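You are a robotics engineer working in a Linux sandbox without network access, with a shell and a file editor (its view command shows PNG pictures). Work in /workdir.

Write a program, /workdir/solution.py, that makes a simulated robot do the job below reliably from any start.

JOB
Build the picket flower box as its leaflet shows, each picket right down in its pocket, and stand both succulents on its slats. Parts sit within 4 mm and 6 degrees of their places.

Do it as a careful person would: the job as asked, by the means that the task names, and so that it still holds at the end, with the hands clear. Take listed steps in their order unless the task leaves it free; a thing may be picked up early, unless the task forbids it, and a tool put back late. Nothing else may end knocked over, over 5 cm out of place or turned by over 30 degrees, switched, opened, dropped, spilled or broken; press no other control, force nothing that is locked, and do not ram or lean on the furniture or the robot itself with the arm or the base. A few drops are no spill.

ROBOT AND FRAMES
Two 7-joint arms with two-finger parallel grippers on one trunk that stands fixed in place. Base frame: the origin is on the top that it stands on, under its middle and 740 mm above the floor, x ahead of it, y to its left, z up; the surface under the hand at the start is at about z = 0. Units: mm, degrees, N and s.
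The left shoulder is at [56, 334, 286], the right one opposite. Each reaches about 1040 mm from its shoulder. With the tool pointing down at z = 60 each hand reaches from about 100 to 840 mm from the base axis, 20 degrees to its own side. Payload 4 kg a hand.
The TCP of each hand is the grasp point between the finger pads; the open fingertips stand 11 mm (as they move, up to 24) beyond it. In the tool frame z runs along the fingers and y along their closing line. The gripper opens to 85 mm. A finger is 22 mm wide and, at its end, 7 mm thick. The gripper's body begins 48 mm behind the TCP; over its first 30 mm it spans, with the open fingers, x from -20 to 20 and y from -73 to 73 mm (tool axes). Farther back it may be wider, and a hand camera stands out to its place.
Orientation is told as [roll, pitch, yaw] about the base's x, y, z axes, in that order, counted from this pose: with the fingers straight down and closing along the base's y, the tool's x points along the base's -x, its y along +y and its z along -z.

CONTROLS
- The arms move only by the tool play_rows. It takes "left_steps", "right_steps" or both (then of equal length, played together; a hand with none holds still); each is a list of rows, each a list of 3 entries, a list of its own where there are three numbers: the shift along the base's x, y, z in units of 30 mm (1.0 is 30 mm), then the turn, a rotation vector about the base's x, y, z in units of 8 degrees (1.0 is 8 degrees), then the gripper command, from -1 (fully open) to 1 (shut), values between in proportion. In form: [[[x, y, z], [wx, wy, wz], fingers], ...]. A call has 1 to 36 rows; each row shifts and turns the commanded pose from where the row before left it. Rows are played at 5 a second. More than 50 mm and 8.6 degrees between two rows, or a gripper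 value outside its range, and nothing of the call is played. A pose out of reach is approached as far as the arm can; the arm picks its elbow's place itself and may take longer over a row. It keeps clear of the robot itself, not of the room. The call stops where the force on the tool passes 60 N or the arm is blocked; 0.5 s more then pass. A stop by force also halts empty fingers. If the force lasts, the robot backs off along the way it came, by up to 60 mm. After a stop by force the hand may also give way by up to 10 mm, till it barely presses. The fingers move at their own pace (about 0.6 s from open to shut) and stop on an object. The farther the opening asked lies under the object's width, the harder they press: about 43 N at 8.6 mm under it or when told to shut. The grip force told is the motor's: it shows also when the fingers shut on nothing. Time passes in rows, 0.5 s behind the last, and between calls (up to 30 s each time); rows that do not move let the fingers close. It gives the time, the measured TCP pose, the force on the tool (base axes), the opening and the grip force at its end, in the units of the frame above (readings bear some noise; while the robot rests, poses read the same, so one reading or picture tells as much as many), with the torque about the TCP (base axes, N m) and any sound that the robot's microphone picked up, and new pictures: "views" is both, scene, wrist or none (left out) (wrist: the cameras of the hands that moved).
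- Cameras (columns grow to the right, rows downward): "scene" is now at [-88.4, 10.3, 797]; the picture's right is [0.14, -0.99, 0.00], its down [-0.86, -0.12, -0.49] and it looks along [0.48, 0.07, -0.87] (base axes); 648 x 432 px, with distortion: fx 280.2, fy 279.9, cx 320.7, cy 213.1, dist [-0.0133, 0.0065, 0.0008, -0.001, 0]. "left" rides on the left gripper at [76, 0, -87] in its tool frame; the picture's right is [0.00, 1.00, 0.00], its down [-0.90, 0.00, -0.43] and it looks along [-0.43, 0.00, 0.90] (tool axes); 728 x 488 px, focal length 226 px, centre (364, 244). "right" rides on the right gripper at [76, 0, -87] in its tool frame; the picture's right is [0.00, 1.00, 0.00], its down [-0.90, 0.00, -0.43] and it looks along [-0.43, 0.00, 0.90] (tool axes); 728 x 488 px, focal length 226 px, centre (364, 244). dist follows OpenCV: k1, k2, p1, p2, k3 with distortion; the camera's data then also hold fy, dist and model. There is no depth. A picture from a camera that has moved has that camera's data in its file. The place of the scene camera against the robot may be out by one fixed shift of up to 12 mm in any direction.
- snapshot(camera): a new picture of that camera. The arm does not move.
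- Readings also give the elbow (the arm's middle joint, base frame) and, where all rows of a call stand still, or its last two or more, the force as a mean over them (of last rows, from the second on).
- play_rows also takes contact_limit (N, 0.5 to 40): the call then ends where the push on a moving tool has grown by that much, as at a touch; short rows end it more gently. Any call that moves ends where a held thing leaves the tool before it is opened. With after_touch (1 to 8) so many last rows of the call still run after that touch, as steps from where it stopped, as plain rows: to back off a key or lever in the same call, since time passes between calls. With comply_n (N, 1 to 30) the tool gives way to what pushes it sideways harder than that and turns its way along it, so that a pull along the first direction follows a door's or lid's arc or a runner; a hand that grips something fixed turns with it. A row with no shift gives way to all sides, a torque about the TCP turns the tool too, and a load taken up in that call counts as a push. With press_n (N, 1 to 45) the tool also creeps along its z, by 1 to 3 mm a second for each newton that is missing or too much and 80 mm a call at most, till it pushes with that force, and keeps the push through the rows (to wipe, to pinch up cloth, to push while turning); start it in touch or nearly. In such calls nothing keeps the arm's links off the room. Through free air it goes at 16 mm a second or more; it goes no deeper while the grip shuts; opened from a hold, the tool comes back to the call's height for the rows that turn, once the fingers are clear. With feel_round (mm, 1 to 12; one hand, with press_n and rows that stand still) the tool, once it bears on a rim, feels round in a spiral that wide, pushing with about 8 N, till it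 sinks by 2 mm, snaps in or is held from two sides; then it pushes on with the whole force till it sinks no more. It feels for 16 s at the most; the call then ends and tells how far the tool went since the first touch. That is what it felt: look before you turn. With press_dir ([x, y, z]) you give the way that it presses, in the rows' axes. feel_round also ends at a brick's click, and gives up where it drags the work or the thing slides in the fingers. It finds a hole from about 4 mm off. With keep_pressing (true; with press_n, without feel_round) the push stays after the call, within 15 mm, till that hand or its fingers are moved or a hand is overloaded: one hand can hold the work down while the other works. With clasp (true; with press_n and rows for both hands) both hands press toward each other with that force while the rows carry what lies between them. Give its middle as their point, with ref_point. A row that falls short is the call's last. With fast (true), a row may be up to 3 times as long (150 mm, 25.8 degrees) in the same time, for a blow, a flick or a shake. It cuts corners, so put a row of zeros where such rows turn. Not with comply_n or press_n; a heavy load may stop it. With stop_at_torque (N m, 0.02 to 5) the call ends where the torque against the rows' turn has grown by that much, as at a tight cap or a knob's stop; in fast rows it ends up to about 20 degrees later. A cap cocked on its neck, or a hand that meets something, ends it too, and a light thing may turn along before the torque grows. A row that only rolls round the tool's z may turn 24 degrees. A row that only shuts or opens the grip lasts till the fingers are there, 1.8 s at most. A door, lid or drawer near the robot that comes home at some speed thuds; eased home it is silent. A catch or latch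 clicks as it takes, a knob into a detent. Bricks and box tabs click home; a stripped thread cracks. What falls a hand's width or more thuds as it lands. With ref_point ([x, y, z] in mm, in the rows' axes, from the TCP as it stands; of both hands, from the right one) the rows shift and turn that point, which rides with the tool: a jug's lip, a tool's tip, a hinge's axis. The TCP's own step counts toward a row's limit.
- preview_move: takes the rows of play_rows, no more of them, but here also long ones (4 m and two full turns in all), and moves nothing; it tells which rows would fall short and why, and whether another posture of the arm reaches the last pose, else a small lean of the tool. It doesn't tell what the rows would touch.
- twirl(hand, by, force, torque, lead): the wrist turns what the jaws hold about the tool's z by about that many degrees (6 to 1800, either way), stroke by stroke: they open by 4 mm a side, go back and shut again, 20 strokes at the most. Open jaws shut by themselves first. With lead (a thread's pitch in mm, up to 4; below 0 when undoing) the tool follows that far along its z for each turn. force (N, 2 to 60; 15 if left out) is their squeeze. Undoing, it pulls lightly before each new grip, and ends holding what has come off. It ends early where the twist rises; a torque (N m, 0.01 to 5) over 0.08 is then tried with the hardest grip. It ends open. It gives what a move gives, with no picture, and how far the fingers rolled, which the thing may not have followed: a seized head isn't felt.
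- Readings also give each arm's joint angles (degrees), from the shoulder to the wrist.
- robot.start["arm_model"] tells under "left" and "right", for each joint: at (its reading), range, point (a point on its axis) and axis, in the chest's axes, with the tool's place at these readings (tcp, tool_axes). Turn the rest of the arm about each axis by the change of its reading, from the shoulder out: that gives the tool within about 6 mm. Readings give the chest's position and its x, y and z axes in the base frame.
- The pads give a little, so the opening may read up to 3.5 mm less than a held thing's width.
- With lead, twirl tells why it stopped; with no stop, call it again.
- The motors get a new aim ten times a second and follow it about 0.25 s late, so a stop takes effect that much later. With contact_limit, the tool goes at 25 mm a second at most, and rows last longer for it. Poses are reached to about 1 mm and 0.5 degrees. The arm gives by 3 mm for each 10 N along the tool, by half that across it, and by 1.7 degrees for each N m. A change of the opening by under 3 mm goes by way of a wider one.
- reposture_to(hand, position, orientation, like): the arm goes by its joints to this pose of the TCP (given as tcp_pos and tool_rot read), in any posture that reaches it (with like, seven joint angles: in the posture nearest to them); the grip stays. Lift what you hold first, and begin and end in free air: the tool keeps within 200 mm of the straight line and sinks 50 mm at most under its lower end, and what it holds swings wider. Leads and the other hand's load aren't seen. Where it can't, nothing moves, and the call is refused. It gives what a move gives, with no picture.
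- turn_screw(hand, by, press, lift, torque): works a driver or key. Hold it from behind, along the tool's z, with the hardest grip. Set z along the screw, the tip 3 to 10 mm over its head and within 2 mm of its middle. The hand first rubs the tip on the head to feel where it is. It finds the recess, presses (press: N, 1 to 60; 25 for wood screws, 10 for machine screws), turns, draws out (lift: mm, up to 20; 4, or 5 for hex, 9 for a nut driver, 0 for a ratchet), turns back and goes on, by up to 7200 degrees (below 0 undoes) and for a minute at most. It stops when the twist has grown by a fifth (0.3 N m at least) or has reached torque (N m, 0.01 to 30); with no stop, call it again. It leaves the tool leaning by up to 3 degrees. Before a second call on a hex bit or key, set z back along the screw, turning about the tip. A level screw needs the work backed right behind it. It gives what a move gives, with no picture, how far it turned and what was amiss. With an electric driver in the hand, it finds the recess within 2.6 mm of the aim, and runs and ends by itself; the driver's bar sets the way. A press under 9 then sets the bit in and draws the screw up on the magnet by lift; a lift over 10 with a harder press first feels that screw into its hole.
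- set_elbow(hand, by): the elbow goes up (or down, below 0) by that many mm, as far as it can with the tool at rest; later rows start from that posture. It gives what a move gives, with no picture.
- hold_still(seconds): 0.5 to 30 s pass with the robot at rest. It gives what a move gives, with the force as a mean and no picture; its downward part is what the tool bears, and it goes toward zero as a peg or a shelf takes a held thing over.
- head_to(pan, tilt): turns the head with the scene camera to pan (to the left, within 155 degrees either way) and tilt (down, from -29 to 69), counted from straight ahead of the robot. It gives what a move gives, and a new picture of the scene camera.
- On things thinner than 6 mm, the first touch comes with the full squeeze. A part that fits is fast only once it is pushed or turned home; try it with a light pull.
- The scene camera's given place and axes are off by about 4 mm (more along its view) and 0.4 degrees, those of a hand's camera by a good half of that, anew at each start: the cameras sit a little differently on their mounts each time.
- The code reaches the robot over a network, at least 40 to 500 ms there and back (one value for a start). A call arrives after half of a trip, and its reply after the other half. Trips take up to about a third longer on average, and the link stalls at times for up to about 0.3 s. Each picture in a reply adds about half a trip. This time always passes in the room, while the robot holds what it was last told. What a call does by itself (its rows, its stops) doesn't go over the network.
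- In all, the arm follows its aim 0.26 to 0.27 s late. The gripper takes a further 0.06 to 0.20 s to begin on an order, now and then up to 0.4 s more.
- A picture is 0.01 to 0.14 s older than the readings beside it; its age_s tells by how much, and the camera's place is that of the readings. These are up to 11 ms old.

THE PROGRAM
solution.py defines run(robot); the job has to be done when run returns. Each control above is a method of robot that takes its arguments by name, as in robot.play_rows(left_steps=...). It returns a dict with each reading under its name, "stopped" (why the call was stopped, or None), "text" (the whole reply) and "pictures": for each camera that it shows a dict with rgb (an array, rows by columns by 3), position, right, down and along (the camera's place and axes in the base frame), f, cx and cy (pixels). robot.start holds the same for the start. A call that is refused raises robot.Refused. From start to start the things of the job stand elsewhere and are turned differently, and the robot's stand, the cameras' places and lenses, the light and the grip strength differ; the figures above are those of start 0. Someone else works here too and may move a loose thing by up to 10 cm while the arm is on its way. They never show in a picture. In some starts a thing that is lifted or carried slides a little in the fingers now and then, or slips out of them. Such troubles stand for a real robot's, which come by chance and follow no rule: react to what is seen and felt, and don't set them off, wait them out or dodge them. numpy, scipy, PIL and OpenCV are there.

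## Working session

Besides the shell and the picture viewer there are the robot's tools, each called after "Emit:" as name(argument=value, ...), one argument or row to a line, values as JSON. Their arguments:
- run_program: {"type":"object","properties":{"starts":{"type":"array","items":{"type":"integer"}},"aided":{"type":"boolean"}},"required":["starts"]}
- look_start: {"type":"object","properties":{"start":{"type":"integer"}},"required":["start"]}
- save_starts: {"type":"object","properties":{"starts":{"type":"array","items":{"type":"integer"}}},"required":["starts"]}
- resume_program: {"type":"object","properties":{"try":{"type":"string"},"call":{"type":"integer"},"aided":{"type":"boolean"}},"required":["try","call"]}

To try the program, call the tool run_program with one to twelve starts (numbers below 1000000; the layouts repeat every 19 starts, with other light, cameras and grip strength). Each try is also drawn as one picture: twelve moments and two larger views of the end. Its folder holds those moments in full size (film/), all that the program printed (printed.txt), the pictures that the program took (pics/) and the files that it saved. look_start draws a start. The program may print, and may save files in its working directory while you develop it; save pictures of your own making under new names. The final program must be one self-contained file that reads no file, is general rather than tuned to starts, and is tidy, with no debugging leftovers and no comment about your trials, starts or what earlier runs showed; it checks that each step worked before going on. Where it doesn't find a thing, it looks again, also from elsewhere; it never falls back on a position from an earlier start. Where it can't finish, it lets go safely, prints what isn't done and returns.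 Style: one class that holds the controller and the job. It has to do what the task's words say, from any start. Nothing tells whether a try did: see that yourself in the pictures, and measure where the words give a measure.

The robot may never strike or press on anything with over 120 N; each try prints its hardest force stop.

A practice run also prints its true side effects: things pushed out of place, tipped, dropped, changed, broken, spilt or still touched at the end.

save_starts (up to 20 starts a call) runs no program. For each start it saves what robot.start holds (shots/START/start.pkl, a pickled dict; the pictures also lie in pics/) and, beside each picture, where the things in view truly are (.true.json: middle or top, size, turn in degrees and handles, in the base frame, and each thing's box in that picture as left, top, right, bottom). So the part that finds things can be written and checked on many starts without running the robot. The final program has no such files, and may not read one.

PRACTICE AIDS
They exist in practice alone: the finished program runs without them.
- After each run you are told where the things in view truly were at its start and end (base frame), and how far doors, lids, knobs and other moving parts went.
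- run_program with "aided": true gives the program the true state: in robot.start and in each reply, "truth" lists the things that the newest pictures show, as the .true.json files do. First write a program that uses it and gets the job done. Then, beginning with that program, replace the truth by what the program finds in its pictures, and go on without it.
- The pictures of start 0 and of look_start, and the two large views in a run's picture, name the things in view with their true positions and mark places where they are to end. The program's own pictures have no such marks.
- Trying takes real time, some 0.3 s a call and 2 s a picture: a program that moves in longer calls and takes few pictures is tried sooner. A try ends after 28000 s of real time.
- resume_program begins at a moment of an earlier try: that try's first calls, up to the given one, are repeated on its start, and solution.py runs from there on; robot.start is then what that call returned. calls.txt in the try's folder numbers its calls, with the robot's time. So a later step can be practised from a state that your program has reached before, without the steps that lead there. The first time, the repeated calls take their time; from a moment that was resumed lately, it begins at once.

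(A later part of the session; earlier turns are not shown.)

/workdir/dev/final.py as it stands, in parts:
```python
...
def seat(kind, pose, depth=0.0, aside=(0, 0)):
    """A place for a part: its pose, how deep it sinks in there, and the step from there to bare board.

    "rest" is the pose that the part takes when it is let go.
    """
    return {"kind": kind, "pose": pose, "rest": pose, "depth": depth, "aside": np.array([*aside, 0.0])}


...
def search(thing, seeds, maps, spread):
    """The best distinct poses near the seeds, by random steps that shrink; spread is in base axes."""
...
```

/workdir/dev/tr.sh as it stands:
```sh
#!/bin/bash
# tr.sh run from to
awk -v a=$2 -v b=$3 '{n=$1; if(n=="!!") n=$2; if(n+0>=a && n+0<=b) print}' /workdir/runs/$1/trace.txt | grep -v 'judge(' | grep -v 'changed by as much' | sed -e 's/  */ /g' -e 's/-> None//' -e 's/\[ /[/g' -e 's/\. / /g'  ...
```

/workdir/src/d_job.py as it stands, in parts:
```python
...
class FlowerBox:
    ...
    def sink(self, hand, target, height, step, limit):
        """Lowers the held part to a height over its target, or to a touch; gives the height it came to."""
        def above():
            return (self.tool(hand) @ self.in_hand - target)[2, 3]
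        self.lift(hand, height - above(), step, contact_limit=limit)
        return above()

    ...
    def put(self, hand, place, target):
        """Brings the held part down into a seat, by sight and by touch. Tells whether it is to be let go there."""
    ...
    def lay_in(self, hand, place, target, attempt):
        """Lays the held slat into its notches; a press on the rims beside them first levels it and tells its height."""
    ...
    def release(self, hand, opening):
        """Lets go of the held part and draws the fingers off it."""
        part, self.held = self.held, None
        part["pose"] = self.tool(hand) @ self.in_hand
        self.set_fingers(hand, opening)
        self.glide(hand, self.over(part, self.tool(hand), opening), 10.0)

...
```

```bash
cd /workdir && dev/tr.sh 028_start129 45 165 170
```

```text
 45 put(right, seat(slat [23 0 66]), [23 0 66 0 0 90]) -> True cpu3
 45 plain_ground(right, [23 0 98 0 0 90]) -> [23 45 98 0 0 90] 
 45 travel(right, [23 45.2 124.4 127.3 127.3 0 ])  q[38 23 -16 118 9 40 30]
 48 track_load(right, view11)  [-1.2 0.1 26.1 -180 -0.1 1.5]
 48 track_frame(view11)  [264.4 -100.7 0 0 0 0.1]
 48 lay_in(right, seat(slat [23 0 66]), [23 0 66 0 0 90], 0) -> False [-1.3 0.1 26.2 -180 -0.1 0.9]
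 49 sink( -13, 1.50, 10) -> 0.15 off [0.5 0.2] F [-0.2, -0.4, 0.8] T [-0.01, 0.04, -0.02]
 53 sink( -5, 1.20, 6) -> 7.80 off [-0.1 -0.3] F [0.7, -1.1, 0.9] T [0.01, -0.02, 0.01]
 54 plain_ground(right, [23 0 98 0 0 90]) -> [23 45 98 0 0 90] 
 54 travel(right, [22.9 46.6 124.2 126.9 127 -0.7])  q[39 23 -14 118 9 40 31]
 57 track_load(right, view12)  [-1.2 0.2 25.6 -180 -0.1 1.4]
 57 track_frame(view12)  [264.4 -100.7 0 0 0 0.1]
 57 lay_in(right, seat(slat [23 0 66]), [23 0 66 0 0 90], 1) -> False [-1.2 0.2 26.2 -180 -0.1 1.4]
 58 sink( -13, 1.50, 10) -> 0.63 off [-0.3 1.3] F [-0.1, -0.1, 1.5] T [-0.14, -0.07, 0.03]
 63 sink( -5, 1.20, 6) -> 3.89 off [-0.4 -0.2] F [-0.9, -0.6, 0.8] T [0.02, 0.01, 0.0]
 66 sink( -5, 1.20, 6) -> 4.10 off [0.1 -1.5] F [0.0, 0.4, 1.8] T [0.08, -0.03, 0.0]
 67 plain_ground(right, [23 0 98 0 0 90]) -> [23 45 98 0 0 90] 
 67 travel(right, [22.8 46.6 124.2 126.7 126.9 -1 ])  q[39 23 -15 117 10 41 30]
 70 track_load(right, view13)  [-1.5 0.2 25.2 -179.9 -0.2 4.4]
 70 track_frame(view13)  [264.4 -101.2 0 0 0 0 ]
 70 lay_in(right, seat(slat [23 0 66]), [23 0 66 0 0 90], 2) -> False [-1.4 0.2 25.8 -179.9 -0.2 4.7]
 71 sink( -13, 1.50, 10) -> 0.59 off [0.3 0.3] F [0.1, 0.1, -0.2] T [0.11, -0.02, -0.04]
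 78 sink( -5, 1.20, 6) -> 7.99 off [0.3 1.3] F [0.7, 0.4, 0.2] T [0.07, 0.04, 0.0]
 79 plain_ground(right, [23 0 98 0 0 90]) -> [23 -45 98 0 0 90] 
 79 travel(right, [22.7 -42.2 123.7 125.6 125.9 -3.3])  q[30 18 -14 127 11 38 38]
 82 track_load(right, view14)  [-1.2 0.3 25.5 180 0.3 -4.1]
 82 track_frame(view14)  [264.5 -101.3 0 0 0 0 ]
 82 lay_in(right, seat(slat [23 0 66]), [23 1.2 66 0 0 90 ], 3) -> False [-1.1 0.3 25.9 179.9 0.3 -4.7]
 83 sink( -13, 1.50, 10) -> 0.44 off [0 1] F [0.8, 0.5, 0.9] T [-0.08, -0.03, 0.05]
 90 sink( -5, 1.20, 6) -> 8.00 off [0.2 0.7] F [0.4, 0.9, 0.0] T [0.07, 0.03, -0.01]
 91 plain_ground(right, [23 0 98 0 0 90]) -> [23 -45 98 0 0 90] 
 91 travel(right, [22.7 -42.6 123.8 125.6 125.9 -3.3])  q[29 18 -15 127 11 38 38]
 94 track_load(right, view15)  [-1.3 0.4 25.6 179.9 0.3 -4.6]
 94 track_frame(view15)  [264.5 -101.4 0 0 0 0 ]
 94 lay_in(right, seat(slat [23 0 66]), [23 -1.2 66 0 0 90 ], 4) -> False [-1.3 0.4 25.8 179.9 0.3 -4.9]
 95 sink( -13, 1.50, 10) -> 0.26 off [-0.3 0.3] F [-0.1, -0.1, 0.5] T [-0.06, -0.02, 0.04]
 102 sink( -5, 1.20, 6) -> 7.69 off [0 -0.2] F [0.2, 0.7, 0.6] T [-0.12, 0.0, 0.03]
 103 plain_ground(right, [23 0 98 0 0 90]) -> [23 -45 98 0 0 90] 
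 103 travel(right, [22.6 -42.3 123.7 125.5 125.9 -3.4])  q[29 18 -15 127 12 38 37]
 106 track_load(right, view16)  [-1.2 0.5 25.4 179.9 0.4 -4.5]
 106 track_frame(view16)  [264.5 -101.4 0 0 0 0 ]
 106 lay_in(right, seat(slat [23 0 66]), [21.8 0 66 0 0 90 ], 5) -> False [-1.1 0.4 25.7 179.9 0.4 -5 ]
 107 sink( -13, 1.50, 10) -> 0.33 off [0.9 0.1] F [-0.4, 0.2, 0.4] T [0.01, 0.03, 0.01]
 114 sink( -5, 1.20, 6) -> 8.20 off [0.1 0.1] F [0.5, -0.3, -0.1] T [0.0, -0.04, 0.0]
 115 plain_ground(right, [23 0 98 0 0 90]) -> [23 -45 98 0 0 90] 
 115 travel(right, [22.5 -42.5 123.6 125.4 125.9 -3.5])  q[28 18 -16 126 11 39 38]
 118 track_load(right, view17)  [-1.6 0.5 25.4 179.9 0.4 -4.5]
 118 track_frame(view17)  [264.5 -101.5 0 0 0 0 ]
 118 lay_in(right, seat(slat [23 0 66]), [24.2 0 66 0 0 90 ], 6) -> False [-1.5 0.5 25.7 179.9 0.4 -5.2]
 119 sink( -13, 1.50, 10) -> 0.32 off [-0.5 -0.9] F [0.0, 1.0, -0.2] T [-0.03, 0.02, 0.03]
 126 sink( -5, 1.20, 6) -> 8.00 off [0.4 -1 ] F [-0.1, -0.1, 0.5] T [0.02, -0.02, -0.02]
 127 plain_ground(right, [23 0 98 0 0 90]) -> [23 -45 98 0 0 90] 
 127 travel(right, [22.5 -42 123.6 125.3 125.9 -3.6])  q[28 18 -16 127 12 38 37]
 130 track_load(right, view18)  [-1.2 0.6 25.4 179.9 0.4 -4.8]
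 130 track_frame(view18)  [264.6 -101.5 0 0 0 0 ]
 130 lay_in(right, seat(slat [23 0 66]), [23 0 66 0 0 90.9], 7) -> False [-1.2 0.6 25.6 179.9 0.4 -4.9]
 131 sink( -13, 1.50, 10) -> 0.22 off [-0.4 0.1] F [-0.9, 0.0, 1.5] T [-0.11, 0.01, -0.02]
 138 sink( -5, 1.20, 6) -> 4.11 off [-0.6 -0.4] F [-0.1, -1.0, 0.7] T [-0.03, -0.02, 0.0]
 141 sink( -5, 1.20, 6) -> 4.00 off [0 2.4] F [0.5, -0.7, -0.7] T [-0.02, 0.0, 0.01]
 142 plain_ground(right, [23 0 98 0 0 90]) -> [23 -45 98 0 0 90] 
 142 travel(right, [22.4 -42.4 123.5 125.4 126 -3.4])  q[28 18 -17 127 12 39 37]
 145 track_load(right, view19)  [-1.6 0.6 25.8 180 0.4 -2 ]
 145 track_frame(view19)  [264.7 -101.5 0 0 0 0.1]
 145 lay_in(right, seat(slat [23 0 66]), [23 2.4 66 0 0 90 ], 8) -> True [-1.7 0.6 25.3 180 0.4 -1.1]
 147 sink( -13, 1.50, 10) -> -0.51 off [1.6 -0.2] F [0.0, -0.6, 0.6] T [0.03, 0.02, -0.03]
 150 sink( -5, 1.20, 6) -> 4.20 off [-0.4 0.9] F [0.0, -0.7, 1.2] T [0.01, 0.03, -0.01]
 153 sink( -5, 1.20, 6) -> 0.01 off [-1 -3.7] F [0.4, -0.1, 0.3] T [0.05, 0.0, 0.03]
 154 release(right, 37.00)  
 156 inspect([<slat [23 0 66 0 0 90] S seated>], right)  
 156 travel(right, [-60 0 270 180 0 0], 85.00)  q[44 -2 -12 116 0 66 -56]
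 159 track_frame(view20)  [264.9 -101.4 0 0 0 0 ]
 159 is_seated(<slat [23 0 66 0 0 90] S seated>, [view20]) -> True 
159 fill(seat(slat [-23 0 66]))  cpu6
 159 pick(move(right <slat [15.5 345.2 12 0 0 0.1] L> cost 151 grip [2.2 0 28.3 0 -168 0 ] open 46/37 to [-23 0 66 0 0 -90])) -> True gap 28.1
 159 travel(right, [11.7 345.2 67.6 -0.1 168 0 ], 46.00)  q[59 57 -34 71 46 64 78]
 162 confirm(<slat [15.5 345.2 12 0 0 0.1] L>, [view21]) -> True <slat [14.4 346 12 0 0 -0.1] L>
 162 spot(slat, [view21], [[arr, [4, 4, 0, 0, 0, 4]], [arr, [4, 4, 0, 0, 0, 4]], [arr, [4, 4, 0, 0, 0, 4]], [arr, [1.50, 1.50, 0, 1.50, 1.50, 0.70]]], <slat [15.5 345.2 1
 165 put(right, seat(slat [-23 0 66]), [-23 0 66 0 0 -90]) -> True 
 165 plain_ground(right, [-23 0 98 0 0 -90]) -> [-23 -30 98 0 0 -90] 
 165 travel(right, [-23 -26.2 126.3 121.1 121.1 -12.5])  q[38 21 -23 124 19 48 17]
```

```bash
cd /workdir && cat src/b_models.py
```

```text
# ---------------------------------------------------------------- the kit

BOARD_TOP, RACK_TOP, POCKET_FLOOR, POCKET_RIM, NOTCH_SEAT, NOTCH_RIM = 12.0, 38.0, 22.0, 64.0, 66.0, 74.0
PICKET_LENGTH = {"green": 170.0, "pine": 142.0, "white": 116.0}
PICKET_WIDTH, PICKET_THICKNESS, PICKET_POINT = 50.0, 12.0, 24.0
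SLAT_LENGTH, SLAT_WIDTH, SLAT_THICKNESS = 175.0, 28.0, 14.0
POT_RADIUS, POT_HEIGHT = 28.5, 56.0
RACK_Y, RACK_SLOTS = 205.0, (-71.0, -13.0, 45.0, 103.0, 161.0)
BOARD_X, BOARD_Y = (-115.0, 205.0), (-380.0, 380.0)
TABLE_X, TABLE_Y = (-385.0, 455.0), (-675.0, 675.0)
BOTH = (-1, 1)
# Likely errors of a pose (x, y, z, then the turns about them), by the way in which the part rests.
LEVEL, ROUND = (4, 4, 0, 0, 0, 4), (4, 4, 0, 0, 0, 0)
SLOTTED, TUMBLED = (1.5, 1.5, 0, 1.5, 1.5, 0.7), (4, 4, 4, 4, 4, 4)


def model(bodies, colour, foliage=(), rims_from=None):
    """What the cameras can match of a thing: points on its edges and on its faces, in mixed order.

    With rims_from, only the level edges from that height up, where the top drops away, are kept.
    """
    solids = [*bodies, *foliage]
    whole, edges, skin = stacked(solids), [], []
    for body in bodies:
        points, tangents, faces = body["points"], body["tangents"], body["faces"]
        free = distances(points, whole) > -0.2
        if rims_from is not None:
            across = np.cross(tangents, UP)
            drop = np.max([distances(points + side * across - UP, whole) for side in BOTH], axis=0)
            free &= (points[:, 2] >= rims_from) & (np.abs(tangents[:, 2]) < 0.1) & (drop > 0.5) \
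                & (distances(points + UP, whole) > -0.1)
        edges.append(np.c_[points, tangents, body["planes"][faces].reshape(-1, 8)][free])
        for face, plane in enumerate(body["planes"]):
            rim = points[(faces == face).any(1)]
            inner = rim + 0.5 * (rim.mean(0) - rim)
            inner = inner[distances(inner + 2 * plane[:3], whole) > 1.0]
            skin.append(np.c_[inner, np.tile(plane, (len(inner), 1))])
    mix = np.random.default_rng(0).permutation
    return {"bodies": solids, "stack": whole, "colour": colour, "middle": (whole["low"] + whole["high"]) / 2,
            "edges": mix(np.vstack(edges)), "skin": mix(np.vstack(skin))}


def picket(kind):
    """The origin is the middle of the foot; x runs along the width and z up to the point."""
    length, half = PICKET_LENGTH[kind], PICKET_WIDTH / 2
    shape = [(-half, 0), (half, 0), (-half, length - PICKET_POINT), (half, length - PICKET_POINT), (0, length)]
    return model([solid([(x, y * PICKET_THICKNESS / 2, z) for x, z in shape for y in BOTH], 1.6, 26)], kind)


def slat(bevel=0.0):
    """The origin is the middle of the underside; x runs along the length. The bevels, if any, are left out."""
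    return model([block((-SLAT_LENGTH / 2, SLAT_LENGTH / 2), (-SLAT_WIDTH / 2, SLAT_WIDTH / 2),
                        (bevel, SLAT_THICKNESS - bevel), 1.4, 32)], "slat")


def pot():
    """Body, collar, soil and plant. The origin is the middle of the base; z runs up to the plant."""
    profiles = ([(19.9, 0), (26.5, 42)], [(28.1, 42), (POT_RADIUS, POT_HEIGHT)],
                [(24.9, POT_HEIGHT - 2), (24.9, POT_HEIGHT)])
    return model([turned(profile, 32, 4.0) for profile in profiles], "clay",
                 [turned([(24, POT_HEIGHT - 1), (24, 63), (10, 72)], 8)])


def frame():
    """The origin lies on the table under the frame's middle; y runs along its long sides."""
    def span(sign, a, b):
        return sign * a, sign * b

    def part(xs, ys, top, bottom=POCKET_FLOOR):
        return block(xs, ys, (bottom, top), 3.0)

    bodies = [part((-75.6, 75.6), (-105, 105), POCKET_FLOOR, BOARD_TOP)]
    for a in BOTH:
        bodies += [part(span(a, 75.6, 84.5), (-114, 114), POCKET_RIM, BOARD_TOP),
                   part((-75.6, 75.6), span(a, 105, 114), POCKET_RIM, BOARD_TOP),
                   part(span(a, 52, 62), (-91.5, 91.5), NOTCH_RIM),
                   part((-52, 52), span(a, 79.5, 88.5), NOTCH_SEAT),
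                   part((-52, 52), span(a, 88.5, 91.5), NOTCH_RIM),
                   part((-7.9, 7.9), span(a, 79.5, 88.5), NOTCH_RIM, NOTCH_SEAT),
                   part((-3.5, 3.5), span(a, 91.5, 105), POCKET_RIM)]
        for b in BOTH:
            bodies += [part(span(a, 62, 75.6), span(b, 25.8, 32.8), POCKET_RIM),
                       part(span(a, 62, 75.6), span(b, 84.4, 105), POCKET_RIM),
                       part(span(a, 55.1, 62), span(b, 91.5, 105), POCKET_RIM),
                       part(span(a, 38, 52), span(b, 79.5, 88.5), NOTCH_RIM, NOTCH_SEAT)]
    return model(bodies, "pine", rims_from=POCKET_RIM)


def rack():
    """The origin lies on the table, level with the frame's middle; x runs along the rack."""
    ends = [-96.5, *(x + side * 6.8 for x in RACK_SLOTS for side in BOTH), 187.0]
    bodies = [block((ends[0], ends[-1]), (a * 25.8, a * 36), (BOARD_TOP, RACK_TOP), 3.0) for a in BOTH]
    bodies += [block(xs, (-25.8, 25.8), (BOARD_TOP, RACK_TOP), 3.0) for xs in zip(ends[::2], ends[1::2])]
    return model(bodies, "pine", rims_from=RACK_TOP)


def leaflet():
    """The folded card; the origin lies on the table under its ridge, which runs along y."""
    return model([solid([(side * x, y, z) for x, z in ((96.5, 0), (1, 265)) for side in BOTH for y in (-210, 210)],
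                        10.0)], None)


MODELS = {**{kind: picket(kind) for kind in PICKET_LENGTH}, "slat": slat(), "slat core": slat(1.3), "pot": pot(),
          "frame": frame(), "rack": rack(), "leaflet": leaflet(),
          "board": model([block(BOARD_X, BOARD_Y, (0, BOARD_TOP), 10.0)], None, rims_from=BOARD_TOP)}


def resting(kind):
    """The attitudes in which a part can rest on a level surface, its middle over the origin."""
    if kind == "pot":
        turns = [np.eye(4), spin("y", 79)]
    elif kind == "slat":
        turns = [np.eye(4), spin("x", 90)]
    else:
        turns = [np.eye(4), spin("x", 90), spin("y", 90)]
    thing = MODELS[kind]
    return [shift(*-moved(turn, thing["middle"])[:2], -moved(turn, thing["stack"]["points"])[:, 2].min()) @ turn
            for turn in turns]


def solids_of(kind, pose):
    return posed(MODELS[kind]["bodies"], pose)


def overlaps(kind, pose, stack):
    """Whether a part at a pose would stand several millimetres deep in the stacked solids."""
    skin = MODELS[kind]["skin"][:300]
    return distances(moved(pose, skin[:, :3] - 3 * skin[:, 3:6]), stack).min() < -1.5


def is_propped(kind, pose, bodies):
    """Whether a part at a pose touches something higher than its lowest point, and sinks into nothing."""
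    stack = MODELS[kind]["stack"]
    lowest = moved(pose, stack["points"])[:, 2].min()
    return gap_between(stack, pose, bodies) > -4 \
        and gap_between(stack, pose, [body for body in bodies if body["high"][2] > lowest + 4]) < 4


def middle_of(kind, pose):
    return pose[..., :3, :3] @ MODELS[kind]["middle"] + pose[..., :3, 3]


def righted(part):
    """The pose by which a part is gripped: closing fingers set upright a picket that leans in its slot."""
    pose = part["pose"]
    if part["spread"] == SLOTTED and part["kind"] in PICKET_LENGTH and lean(pose) > 1.5:
        return placed(spin("z", heading(pose[:3, 0])), pose[:3, 3])
    return pose


def seat(kind, pose, depth=0.0, aside=(0, 0)):
    """A place for a part: its pose, how deep it sinks in there, and the step from there to bare board.

    "rest" is the pose that the part takes when it is let go.
    """
    return {"kind": kind, "pose": pose, "rest": pose, "depth": depth, "aside": np.array([*aside, 0.0])}


def toppling(place):
    """Seats at which a slat leans on one long edge, so far that it falls flat on to a place."""
    hinges = [(shift(y=side * SLAT_WIDTH / 2), spin("x", -55 * side)) for side in BOTH]
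    return [{**place, "pose": place["pose"] @ hinge @ turn @ inv(hinge)} for hinge, turn in hinges]


def missing(kind):
    """A part that has yet to be found."""
    return {"kind": kind, "pose": np.eye(4), "lost": True, "seat": None}


def leaflet_seats():
    """The places of the parts, in the order of the leaflet's steps."""
    deep, across = POCKET_RIM - POCKET_FLOOR, spin("z", 90)
    return ([seat("slat", shift(23 * a, 0, NOTCH_SEAT) @ across, NOTCH_RIM - NOTCH_SEAT) for a in (1, -1)]
            + [seat("green", shift(68.8 * a, 0, POCKET_FLOOR) @ across, deep, (32 * a, 0)) for a in (1, -1)]
            + [seat("pine", shift(68.8 * a, 58.6 * b, POCKET_FLOOR) @ across, deep, (32 * a, 0))
               for b in (-1, 1) for a in (1, -1)]
            + [seat("white", shift(29.3 * a, 98.3 * b, POCKET_FLOOR), deep, (0, 40 * b)) for b in (1, -1) for a in BOTH]
            + [seat("pot", shift(0, 40 * b, NOTCH_SEAT + SLAT_THICKNESS)) for b in (1, -1)])


def rack_seats(kind):
    return [seat(kind, shift(x, RACK_Y * side, BOARD_TOP) @ spin("z", 90), RACK_TOP - BOARD_TOP, (0, 80 * side))
            for side in BOTH for x in RACK_SLOTS]


def on_board(points, margin=0.0):
    return (points[..., 0] > BOARD_X[0] - margin) & (points[..., 0] < BOARD_X[1] + margin) \
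        & (np.abs(points[..., 1]) < BOARD_Y[1] + margin)


RACKS = [body for side in BOTH for body in solids_of("rack", shift(y=RACK_Y * side))]
CLEATS = [block((a * 55, a * 95), (b * 85, b * 124.5), (BOARD_TOP, 24), 10.0) for a in BOTH for b in BOTH]
SURROUNDINGS = [block(TABLE_X, TABLE_Y, (-40, 0), 400.0),
                block((-900, 900), (TABLE_Y[1], TABLE_Y[1] + 300), (-40, 1200), 400.0),
                block((TABLE_X[1], TABLE_X[1] + 300), (-1200, 900), (-40, 200), 400.0)]
BENCH = MODELS["board"]["bodies"] + RACKS + CLEATS


# ---------------------------------------------------------------- ways to hold the parts

def grips(kind):
    """Ways to hold a part: a cost, the tool's pose in the part's frame, the width held, and whether it is exact.

    Only an exact grip guides the part well enough to put it into notches.
    """
    over = spin("x", 180)

    def grip(cost, point, turn, width, back=0.0, exact=True):
        return {"cost": cost, "pose": shift(*point) @ turn @ shift(z=-back), "width": width, "exact": exact}

    def corner(width, tilt):
        """How far the pads reach beyond the TCP in a direction that leans from the tool's axis."""
        return fingertip(width) * abs(np.cos(np.radians(tilt))) + 11 * abs(np.sin(np.radians(tilt)))

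    if kind == "pot":
        return ([grip(0, (0, 0, POT_HEIGHT - 4), over @ spin("y", tilt), 2 * POT_RADIUS - 0.5)
                 for tilt in range(-135, 136, 15)]
                + [grip(80, (0, 0, 12), over @ spin("y", side * tilt), 44.5, 9.0)
                   for side in BOTH for tilt in range(45, 121, 15)])
    if kind == "slat":
        def astride(x, tilt, width, rise):
            """The tool's pose over a slat that lies along x, the fingertips a rise above the ground."""
            return shift(x - 18 * np.sin(np.radians(tilt)), 0, corner(width, tilt) + rise) @ over @ spin("y", tilt)

        on_edge = shift(0, -SLAT_WIDTH / 2, SLAT_THICKNESS / 2) @ spin("x", -90)
        return ([grip(0.5 * abs(x) + 15 * rise, (0, 0, 0), astride(x, tilt, SLAT_WIDTH, rise), SLAT_WIDTH,
                      exact=abs(x) <= 20 and rise < 3)
                 for x in range(-60, 61, 10) for tilt in range(-36, 37, 12) for rise in (2.5, 6)]
                + [grip(0.5 * abs(x) + 5 * rise, (0, 0, 0), on_edge @ turn @ astride(x, tilt, SLAT_THICKNESS, rise),
                        SLAT_THICKNESS, exact=False)
                   for turn in (np.eye(4), spin("z", 180)) for x in range(-70, 71, 10) for tilt in range(-36, 37, 12)
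                   for rise in (14, 19)])
    length, edgewise = PICKET_LENGTH[kind], spin("z", 90) @ over
    sideways = [side * tilt for side in BOTH for tilt in range(45, 136, 15)]
    return ([grip(0, (0, 0, length - 22), over @ spin("y", tilt), PICKET_THICKNESS) for tilt in range(-36, 37, 12)]
            + [grip(40, (0, 0, z), over @ spin("y", tilt), PICKET_THICKNESS, 12.0)
               for z in (length - 35, length / 2, 25) for tilt in sideways]
            + [grip(90 - 10 * depth + 0.2 * abs(length - 45 - z), (0, 0, z), edgewise @ spin("y", tilt), PICKET_WIDTH,
                    (corner(PICKET_WIDTH, 90 - abs(tilt)) - depth) / abs(np.sin(np.radians(tilt))))
               for z in (length - 45, length / 2, 25) for tilt in sideways for depth in (4, 1.5)])


KINDS = ("green", "pine", "white", "slat", "pot")
GRIPS = {kind: grips(kind) for kind in KINDS}
SYMMETRIES = {kind: [spin("z", yaw) for yaw in range(0, 360, 15 if kind == "pot" else 180)] for kind in KINDS}
```

```bash
cd /workdir && ls runs/028_start129 && cat dev/tail.py && cat dev/off.py && cat dev/sbench.py dev/sbench2.py
```

```text
calls.txt
film
film.png
log.pkl
pics
printed.txt
solution.py
trace.txt


# ================================================================ DEV ONLY
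import re as _re, pickle, time, traceback, copy
np.set_printoptions(suppress=True, precision=1, linewidth=220)
LOG, TRACE, SHORT = [], [], []
def _six(p): return np.r_[p[:3,3],Rotation.from_matrix(p[:3,:3]).as_rotvec(degrees=True)].round(1)
def _fmt(x):
    if isinstance(x,np.ndarray): return str(_six(x)) if x.shape==(4,4) else str(x) if x.size<10 else 'arr'
    if isinstance(x,dict):
        if 'image' in x: return 'view%d'%x.get('n',-1)
        if 'grip' in x: return 'move(%s %s cost %.0f grip %s open %.0f/%.0f to %s)'%(x['hand'],_fmt(x['part']),x['cost'],_fmt(inv(x['grip'])),x['opening'],x['release'],_fmt(x['target']))
        if 'lost' in x: return '<%s %s %s%s%s>'%(x['kind'],_fmt(x['pose']),{LEVEL:'L',ROUND:'R',SLOTTED:'S',TUMBLED:'T'}.get(x.get('spread')),' LOST'*bool(x['lost']),' seated'*bool(x['seat']))
        if 'depth' in x: return 'seat(%s %s)'%(x['kind'],x['pose'][:3,3])
        return '{..}'
    if isinstance(x,(list,tuple)): return '['+', '.join(map(_fmt,x))+']' if len(x)<7 else '[%d]'%len(x)
    if isinstance(x,float): return '%.2f'%x
    return str(x)
class Proxy:
    def __init__(s,r): s.r=r; s.Refused=r.Refused; s.start=r.start; s.n=0; s.truth=None
    def __getattr__(s,name):
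        f=getattr(s.r,name)
        def g(**k):
            s.n+=1
            st=f(**k)
            if 'text' in st and name!='snapshot':
                extra=[l for l in st['text'].split('\n') if not l.startswith(('left_','right_','clock','chest','head','left joints','right joints','scene','truth'))]
                extra=[l[:150] for l in extra if l.strip()]
                if extra: TRACE.append('        !! %d %s %s'%(s.n,name,extra))
                if st['stopped'] and 'contact_limit' not in k: SHORT.append('%d STOP %s'%(s.n,str(st['stopped'])[:90]))
            if name=='snapshot': s.truth=st.get('truth'); s.pic=st['pictures'][k['camera']]
            return st
        return g
DEPTH=[0]
def _trace(name,after=None):
    f=getattr(FlowerBox,name)
    def g(s,*a,**k):
        TRACE.append('  '*DEPTH[0]+'%d %s(%s)'%(s.robot.n,name,', '.join(map(_fmt,a))));at=len(TRACE)-1;DEPTH[0]+=1;t=time.process_time()
        try: r=f(s,*a,**k)
        except Exception as e:
            TRACE[at]+=' RAISED %s'%e
            if not getattr(e,'told',0): e.told=1; SHORT.append('%d %s RAISED %s'%(s.robot.n,name,str(e)[:140]))
            raise
        finally: DEPTH[0]-=1
        t=time.process_time()-t
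        TRACE[at]+=' -> %s %s%s'%(_fmt(r),after(s,a,r) if after else '',' cpu%.0f'%t if t>3 else '')
        if name in('hunt','drag','detour','settle') or (name in('pick','put','is_seated') and not r): SHORT.append(_re.sub(r'\s+',' ',TRACE[at])[:130])
        return r
    setattr(FlowerBox,name,g)
_look=FlowerBox.look
def look(s,cam):
    v=_look(s,cam);v['n']=len(LOG);p=dict(s.robot.pic);p['rgb']=cv2.imencode('.png',p['rgb'])[1]
    LOG.append(dict(cam=cam,call=s.robot.n,pic=p,truth=s.robot.truth,st={k:x for k,x in s.state.items() if k not in('pictures','truth')},
        job=copy.deepcopy({k:x for k,x in s.__dict__.items() if k not in('robot','state','fixed','troubles')}),extra=s.fixed[-2:]))
    return v
FlowerBox.look=look
_q=lambda s,a,r:'q'+str(np.round(s.state[a[0]+'_joint angles']).astype(int))
for _n,_a in dict(find_bench=None,calibrate=lambda s,a,r:_fmt([s.site[a[0]],s.mount[a[0]]]),survey=None,spot=None,plain_ground=None,lay_in=lambda s,a,r:_fmt(s.in_hand),hunt=lambda s,a,r:_fmt(a[0]),
    confirm=lambda s,a,r:_fmt(a[0]),inspect=None,is_seated=None,pick=lambda s,a,r:'gap %.1f'%s.gap(a[0]['hand']),put=None,release=None,drag=lambda s,a,r:_fmt(a[0]),settle=None,rub=None,detour=None,recover=None,fill=None,
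    travel=_q,reposture=_q,track_load=lambda s,a,r:_fmt(s.in_hand),track_frame=lambda s,a,r:_fmt(s.site['left']),
    sink=lambda s,a,r:'off %s F %s T %s'%((s.tool(a[0])@s.in_hand-a[1])[:2,3],s.state[a[0]+'_contact_force'],s.state[a[0]+'_torque'])).items(): _trace(_n,_a)
_match=match
def match(kind,pose,spread,views,others):
    r=_match(kind,pose,spread,views,others)
    if r[1]>0.55: TRACE.append('  '*DEPTH[0]+'judge(%s %s) %s %.2f %.2f'%(kind,[v.get('n') for v in views],_fmt(r[0]),r[1],r[2]))
    return r
def run(robot):
    job=FlowerBox(Proxy(robot))
    try:
        SCRIPT(job)
    except Exception:
        SHORT.append(traceback.format_exc()[-900:])
    finally:
        with contextlib.suppress(Exception): job.look('scene')
        pickle.dump(LOG,open('log.pkl','wb')); open('trace.txt','w').write('\n'.join(TRACE))
        print('\n'.join(SHORT[:14])); print('calls',job.robot.n,'clock',job.state['clock'],'probes',sum('track_load' in t for t in TRACE))
def SCRIPT(job): job.run()
# offline: rebuild a job from a log entry
import sys,os,time,json,pickle,copy
sys.path[:0]=['/workdir/dev']
from util import load,loadlog,sheet
for f in ('a_geometry','b_models','c_vision','d_job'): exec(compile(open(f'/workdir/src/{f}.py').read(),f,'exec'))
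np.set_printoptions(suppress=True,precision=2,linewidth=200)
def six(p): return np.r_[p[:3,3],Rotation.from_matrix(p[:3,:3]).as_rotvec(degrees=True)].round(1)
class FakeRobot:
    class Refused(Exception): pass
    def __init__(s,l): s.l=l; s.start=l['st']
    def snapshot(s,camera): return {'pictures':{camera:s.l['pic']}}
def jobof(l):
    j=FlowerBox(FakeRobot(l)); j.__dict__.update(copy.deepcopy(l['job'])); j.fixed=j.fixed+list(l["extra"]); return j
def viewat(l,ref=None):
    j=jobof(l)
    if ref is not None: j.site,j.mount,j.wood=ref.site,ref.mount,ref.wood
    return j.look(l['cam'])
def draw(v,items,s=2,others=(),col=(0,255,255)):
    im=cv2.resize((v['image']**1.3*255).astype(np.uint8),None,fx=s,fy=s,interpolation=cv2.INTER_CUBIC)
    for kind,pose in items:
        t=MODELS[kind]
        for u in project(v,moved(pose,t['edges'][visible_edges(v,t,pose,others),:3]))[0]:
            cv2.circle(im,(int(((u[0]+.5)*s-.5)*16),int(((u[1]+.5)*s-.5)*16)),10,col,-1,cv2.LINE_AA,4)
    return im
KIND={'tall green picket':'green','bare pine picket':'pine','short white picket':'white','pot slat':'slat','potted succulent':'pot'}
def trueparts(l):
    site=l['job']['site']['left']
    return [(KIND[t['name']],np.array(t['centre'])-site[:3,3],t['yaw'],t['size']) for t in l['truth'] or [] if t['name'] in KIND]
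def LOG(run): return loadlog(f'/workdir/runs/{run}/log.pkl')
exec(open('/workdir/dev/off.py').read())
import re,glob
out=[]
for d in sorted(glob.glob('/workdir/runs/02[0-4]_*')):
    T=open(d+'/trace.txt').read().split('\n'); L=None
    for i,t in enumerate(T):
        m=re.search(r'track_load\((\w+), view(\d+)\)',t)
        if not m: continue
        nxt=[x for x in T[i+1:i+8] if 'judge' not in x and '!!' not in x][:3]
        if len(nxt)<3 or 'lay_in' not in nxt[1] or 'sink' not in nxt[2]: continue
        h=re.search(r'-> (-?[\d.]+) off',nxt[2])
        if not h: continue
        L=L or LOG(d.split('/')[-1]); l=L[int(m.group(2))]
        after=np.array([float(x) for x in re.findall(r'-?[\d.]+',t.split('->')[1].replace('None',''))[:6]])
        l={k:v for k,v in l.items()}
        out.append(dict(run=d.split('/')[-1],n=int(m.group(2)),l=l,after=after,h=float(h.group(1)),ok='-> True' in nxt[1]))
pickle.dump(out,open('/workdir/dev/slats.pkl','wb')); print(len(out))
exec(open('/workdir/dev/off.py').read())
S=pickle.load(open('/workdir/dev/slats.pkl','rb'))
def track(j,hand,view,cam,zs=1.5):
    tool=j.tool(hand); pose=tool@j.in_hand
    thing=MODELS['slat core']; thing={**thing,"edges":thing["edges"][on_outline(thing["edges"],moved(inv(j.in_hand),CAMERA))]}
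    fits=[]
    for slide,x in itertools.product((0,4,8,12),(0,-5,5)):
        seen,support,_=fit(thing,shift(z=-slide)@tool@shift(x)@j.in_hand,[dict(view)],[],(1.5,0.3,zs,0,2,0.2),tool,camera_spread=cam)
        step=(seen-pose)[:3,3]
        cost=0.025*np.linalg.norm(step[:2])+(0.05 if j.held['felt'] else 0.01)*abs(step[2])
        if support>0.5: fits.append((support-cost,seen))
    return inv(tool)@max(fits,key=lambda r:r[0],default=(0,pose))[1]
CAMS=[None,(0.6,0,0,0,0.2,0.2),(1.0,0,0,0,0.3,0.3)]
R=[]
for s in S:
    if s['run']=='024_start121' and 13<s['n']<26: continue
    l=s['l']; j=jobof(l); v=viewat(l); hand=l['cam']
    up=abs(j.in_hand[2,2])
    truth=s['after'][2]+s['h']*up
    r=[track(j,hand,v,c) for c in CAMS]
    e=[p[2,3]-truth for p in r]; R.append(e)
    if max(map(abs,e))>3: print(s['run'],s['n'],'before',six(j.in_hand)[:3],'truth z %.1f'%truth,[six(p)[:3] for p in r],s['ok'])
R=np.array(R); print(len(R),np.abs(R).mean(0),np.median(R,0),(np.abs(R)>3.5).sum(0))
```

```bash
cd /workdir && cat > dev/laystat.py <<'E'
import re,glob,sys,collections
for pat in sys.argv[1:]:
    H=collections.Counter()
    for d in sorted(glob.glob('/workdir/runs/%s_*'%pat)):
        try: T=open(d+'/trace.txt').read().split('\n')
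        except: continue
        cur=None;out=[]
        for i,t in enumerate(T):
            if ' put(' in t:
                cur=None
                if 'seat(slat' in t and ' 66.' in t.split(')')[0]: cur=[t.split('put(')[1][0],'True' in t,[]]; out.append(cur)
            elif cur is not None and ' lay_in(' in t: cur[2].append([])
            elif cur is not None and ' sink(' in t and cur[2]:
                m=re.search(r'-> (-?[\d.]+) off',t)
                if m: cur[2][-1].append(float(m.group(1)))
            elif ' release(' in t: cur=None
        for c in out:
            H[len(c[2])]+=1
            if len(c[2])>2 or not c[1]: print(d.split('/')[-1],c[0],c[1],' | '.join(' '.join('%.0f'%x for x in a) for a in c[2]))
    print(pat,sorted(H.items()))
E
python dev/laystat.py 020 021 022 023 024 025 028
```

```text
020 [(1, 15), (2, 1)]
021_start107 r False 
021_start93 l True 0 3 -4 | 2 4 4 | 0 0
021 [(0, 1), (1, 21), (2, 2), (3, 1)]
022_start101 r True 0 4 -5 | -5 4 4 | 0 0
022_start103 r True -3 4 4 | -1 4 4 | -0 0
022_start106 r True 1 8 | 2 7 | 2 7 | 1 8 | 2 0
022_start95 l True -1 4 4 | -3 4 4 | 0 4 4 | -1 4 4 | -1 0
022_start95 l True 0 4 4 | -0 4 4 | 0 -0
022 [(1, 15), (2, 4), (3, 3), (5, 2)]
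023_start108 l True -1 3 -4 | -1 3 | -1 -0
023_start115 r False 
023_start115 r True 1 8 | 0 5 5 | 2 -0
023 [(0, 1), (1, 16), (2, 6), (3, 2)]
024_start121 r False -11 | -11 | -11 | -13 | -12 | -12 | -13 | -13 | -13 | -12 | -12 | -12 | -12 | -12 | -12
024 [(1, 16), (2, 8), (15, 1)]
025_start129 r False 0 8 | 1 4 4 | -0 8 | 1 8 | 0 8
025_start135 l True 1 8 | 0 5 4 | -0 4 1
025_start136 r False 
025_start136 r False 
025 [(0, 2), (1, 18), (2, 2), (3, 1), (5, 1)]
028_start129 r True 0 8 | 1 4 4 | 1 8 | 0 8 | 0 8 | 0 8 | 0 8 | 0 4 4 | -1 4 0
028_start129 r True 1 8 | 1 8 | 1 8 | 1 8 | 1 3 -4 | -5 8 | 1 4 -0
028_start136 r True -3 4 4 | -1 8 | -3 0
028_start136 l True 1 4 4 | -0 4 4 | -0 4 1
028_start142 r False 
028_start144 r False 
028_start147 r True 1 7 | 0 4 4 | 0 8 | 0 8 | 1 8 | 0 -0
028_start148 r True 1 4 4 | -3 8 | 1 4 4 | 1 8 | 0 5 -0
028_start149 l False 
028_start150 l True 1 8 | -1 8 | 1 4 4 | 0 8 | 1 0
028_start151 r True -2 8 | -0 4 4 | -1 4 -0
028 [(0, 3), (1, 15), (2, 1), (3, 3), (5, 2), (6, 1), (7, 1), (9, 1)]
```

```bash
cd /workdir && for r in 028_start129 025_start129 028_start147 025_start147 028_start148 028_start150 028_start136 028_start151 028_start141 028_start143; do echo $r; grep -E " calibrate\(" runs/$r/trace.txt | sed -e 's/  */ /g' | cut -c1-200; done; head -c 1500 runs/028_start129/calls.txt; ls shots | tr '\n' ' '
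```

```text
028_start129
 7 calibrate(right) -> [view1, view2, view3] [[ 266.4 -100.1 0. 0. 0. -0.1], [-2. 1.5 -2.9 -0. -0. -0. ]] cpu4
 19 calibrate(left) -> [view5, view6, view7] [[ 264.4 -100.5 0. 0. 0. 0.1], [-0.6 1.6 0.5 0.1 0.2 0.1]] cpu4
025_start129
 7 calibrate(right) -> [view1, view2, view3] [[ 266.3 -100.3 0. 0. 0. -0.1], [-2.4 1.4 -2.8 -0. 0. 0. ]] cpu3
 19 calibrate(left) -> [view5, view6, view7] [[ 264.4 -100.4 0. 0. 0. 0.1], [-0.4 1.6 0.5 0.1 0.1 0.1]] cpu3
028_start147
 7 calibrate(right) -> [view1, view2, view3] [[315.9 -51. 0. 0. 0. 0. ], [ 2.5 1.6 1.3 -0. 0. -0. ]] cpu3
 19 calibrate(left) -> [view5, view6, view7] [[314.5 -49.5 0. 0. 0. -0.1], [ 0.7 1.1 5.8 -0. 0.1 0.1]] cpu3
025_start147
 7 calibrate(right) -> [view1, view2, view3] [[315.7 -51.1 0. 0. 0. 0.1], [ 2.6 2. 1.5 0.1 -0. -0. ]] cpu4
 19 calibrate(left) -> [view5, view6, view7] [[314.6 -49.5 0. 0. 0. -0.1], [ 0.8 1.1 5.8 -0. 0.1 0.1]] cpu3
028_start148
 7 calibrate(right) -> [view1, view2, view3] [[ 266. -100. 0. 0. 0. -0.], [ 1. -0.3 2.5 0. 0. -0. ]] cpu4
 19 calibrate(left) -> [view5, view6, view7] [[ 264.1 -100.4 0. 0. 0. 0.1], [-1.2 1.6 0.2 -0.2 0.1 0. ]] cpu4
028_start150
 7 calibrate(right) -> [view1, view2, view3] [[315.3 -0.8 0. 0. 0. 0.3], [-1.4 -1.3 -0.6 0. -0. 0. ]] cpu3
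 19 calibrate(left) -> [view5, view6, view7] [[314.1 0.2 0. 0. 0. -0. ], [-1.3 -0. -1.9 -0. 0.1 0. ]] cpu3
028_start136
 7 calibrate(right) -> [view1, view2, view3] [[264.2 0.6 0. 0. 0. -0.3], [-3.1 1.6 -9.6 -0.1 0.2 0.2]] cpu4
 19 calibrate(left) -> [view5, view6, view7] [[265.6 0.8 0. 0. 0. -0.2], [ 2.3 4.2 -0.6 -0.1 -0. -0. ]] cpu4
028_start151
 7 calibrate(right) -> [view1, view2, view3] [[315.4 0.9 0. 0. 0. 0.2], [-0. 1.3 4.6 -0.4 -0.1 -0. ]] cpu3
 19 calibrate(left) -> [view5, view6, view7] [[315.2 -0.7 0. 0. 0. 0. ], [ 1.7 -0.5 2.3 -0.1 0.1 -0. ]] cpu4
028_start141
 7 calibrate(right) -> [view1, view2, view3] [[265.3 -1. 0. 0. 0. 0.1], [ 0.1 -0.5 1.4 0.1 0. 0. ]] cpu4
 19 calibrate(left) -> [view5, view6, view7] [[264.4 0.2 0. 0. 0. -0.2], [ 0.1 -0.2 -3.2 0.1 0.1 0.1]] cpu4
028_start143
 7 calibrate(right) -> [view1, view2, view3] [[315.3 0.7 0. 0. 0. -0.1], [ 1.7 1.6 0.8 -0.2 -0.1 -0. ]] cpu3
 19 calibrate(left) -> [view5, view6, view7] [[315.6 -0.5 0. 0. 0. 0.4], [-2.5 2.3 -1.2 0.1 0.2 0.1]] cpu3
1 1.3 s head_to
2 1.6 s snapshot
3 3.8 s play_rows
4 11.6 s reposture_to
5 14.2 s play_rows
6 24.4 s reposture_to
7 24.6 s snapshot
8 26.5 s play_rows
9 33.3 s play_rows
10 33.5 s snapshot
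11 36.1 s play_rows
12 40.5 s play_rows
13 40.7 s snapshot
14 43.3 s play_rows
15 47.6 s play_rows
16 47.9 s snapshot
17 50.7 s play_rows
18 55.1 s play_rows
19 55.3 s snapshot
20 56.8 s play_rows
21 61.1 s play_rows
22 62.5 s play_rows
23 69.0 s play_rows
24 69.3 s snapshot
25 71.9 s play_rows
26 76.0 s play_rows
27 76.2 s snapshot
28 78.7 s play_rows
29 83.1 s play_rows
30 83.3 s snapshot
31 86.2 s play_rows
32 90.4 s play_rows
33 90.6 s snapshot
34 92.1 s play_rows
35 96.5 s play_rows
36 99.9 s reposture_to
37 100.2 s snapshot
38 132.0 s play_rows
39 140.0 s play_rows
40 142.7 s play_rows
41 142.9 s snapshot
42 147.8 s play_rows
43 149.2 s play_rows
44 150.9 s play_rows
45 153.1 s play_rows
46 156.1 s play_rows
47 161.2 s play_rows
48 161.5 s snapshot
49 164.3 s play_rows
50 168.1 s play_rows
51 169.4 s play_rows
52 170.8 s play_rows
53 172.1 s play_rows
54 174.3 s play_rows
55 175.9 s play_rows
56 177.6 s play_rows
57 177.8 s snapshot
58 180.7 s play_rows
59 184.4 s play_rows
60 185.8 s play_rows
61 187.1 s play_rows
62 188.5 s play_rows
63 189.8 s play_rows
64 192.7 s play_rows
65 194.1 s play_rows
66 196.2 s play_rows
67 197.7 s play_rows
68 199.3 s play_rows
69 201.2 s play_rows
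70 201.5 s snapshot
71 204.3 s play_rows
72 208.0 s play_rows
73 209.3 s play_rows
74 210.7 s play_rows
750 1 10 11 12 13 14 15 16 17 18 2 3 4 5 6 7 8 9 
```

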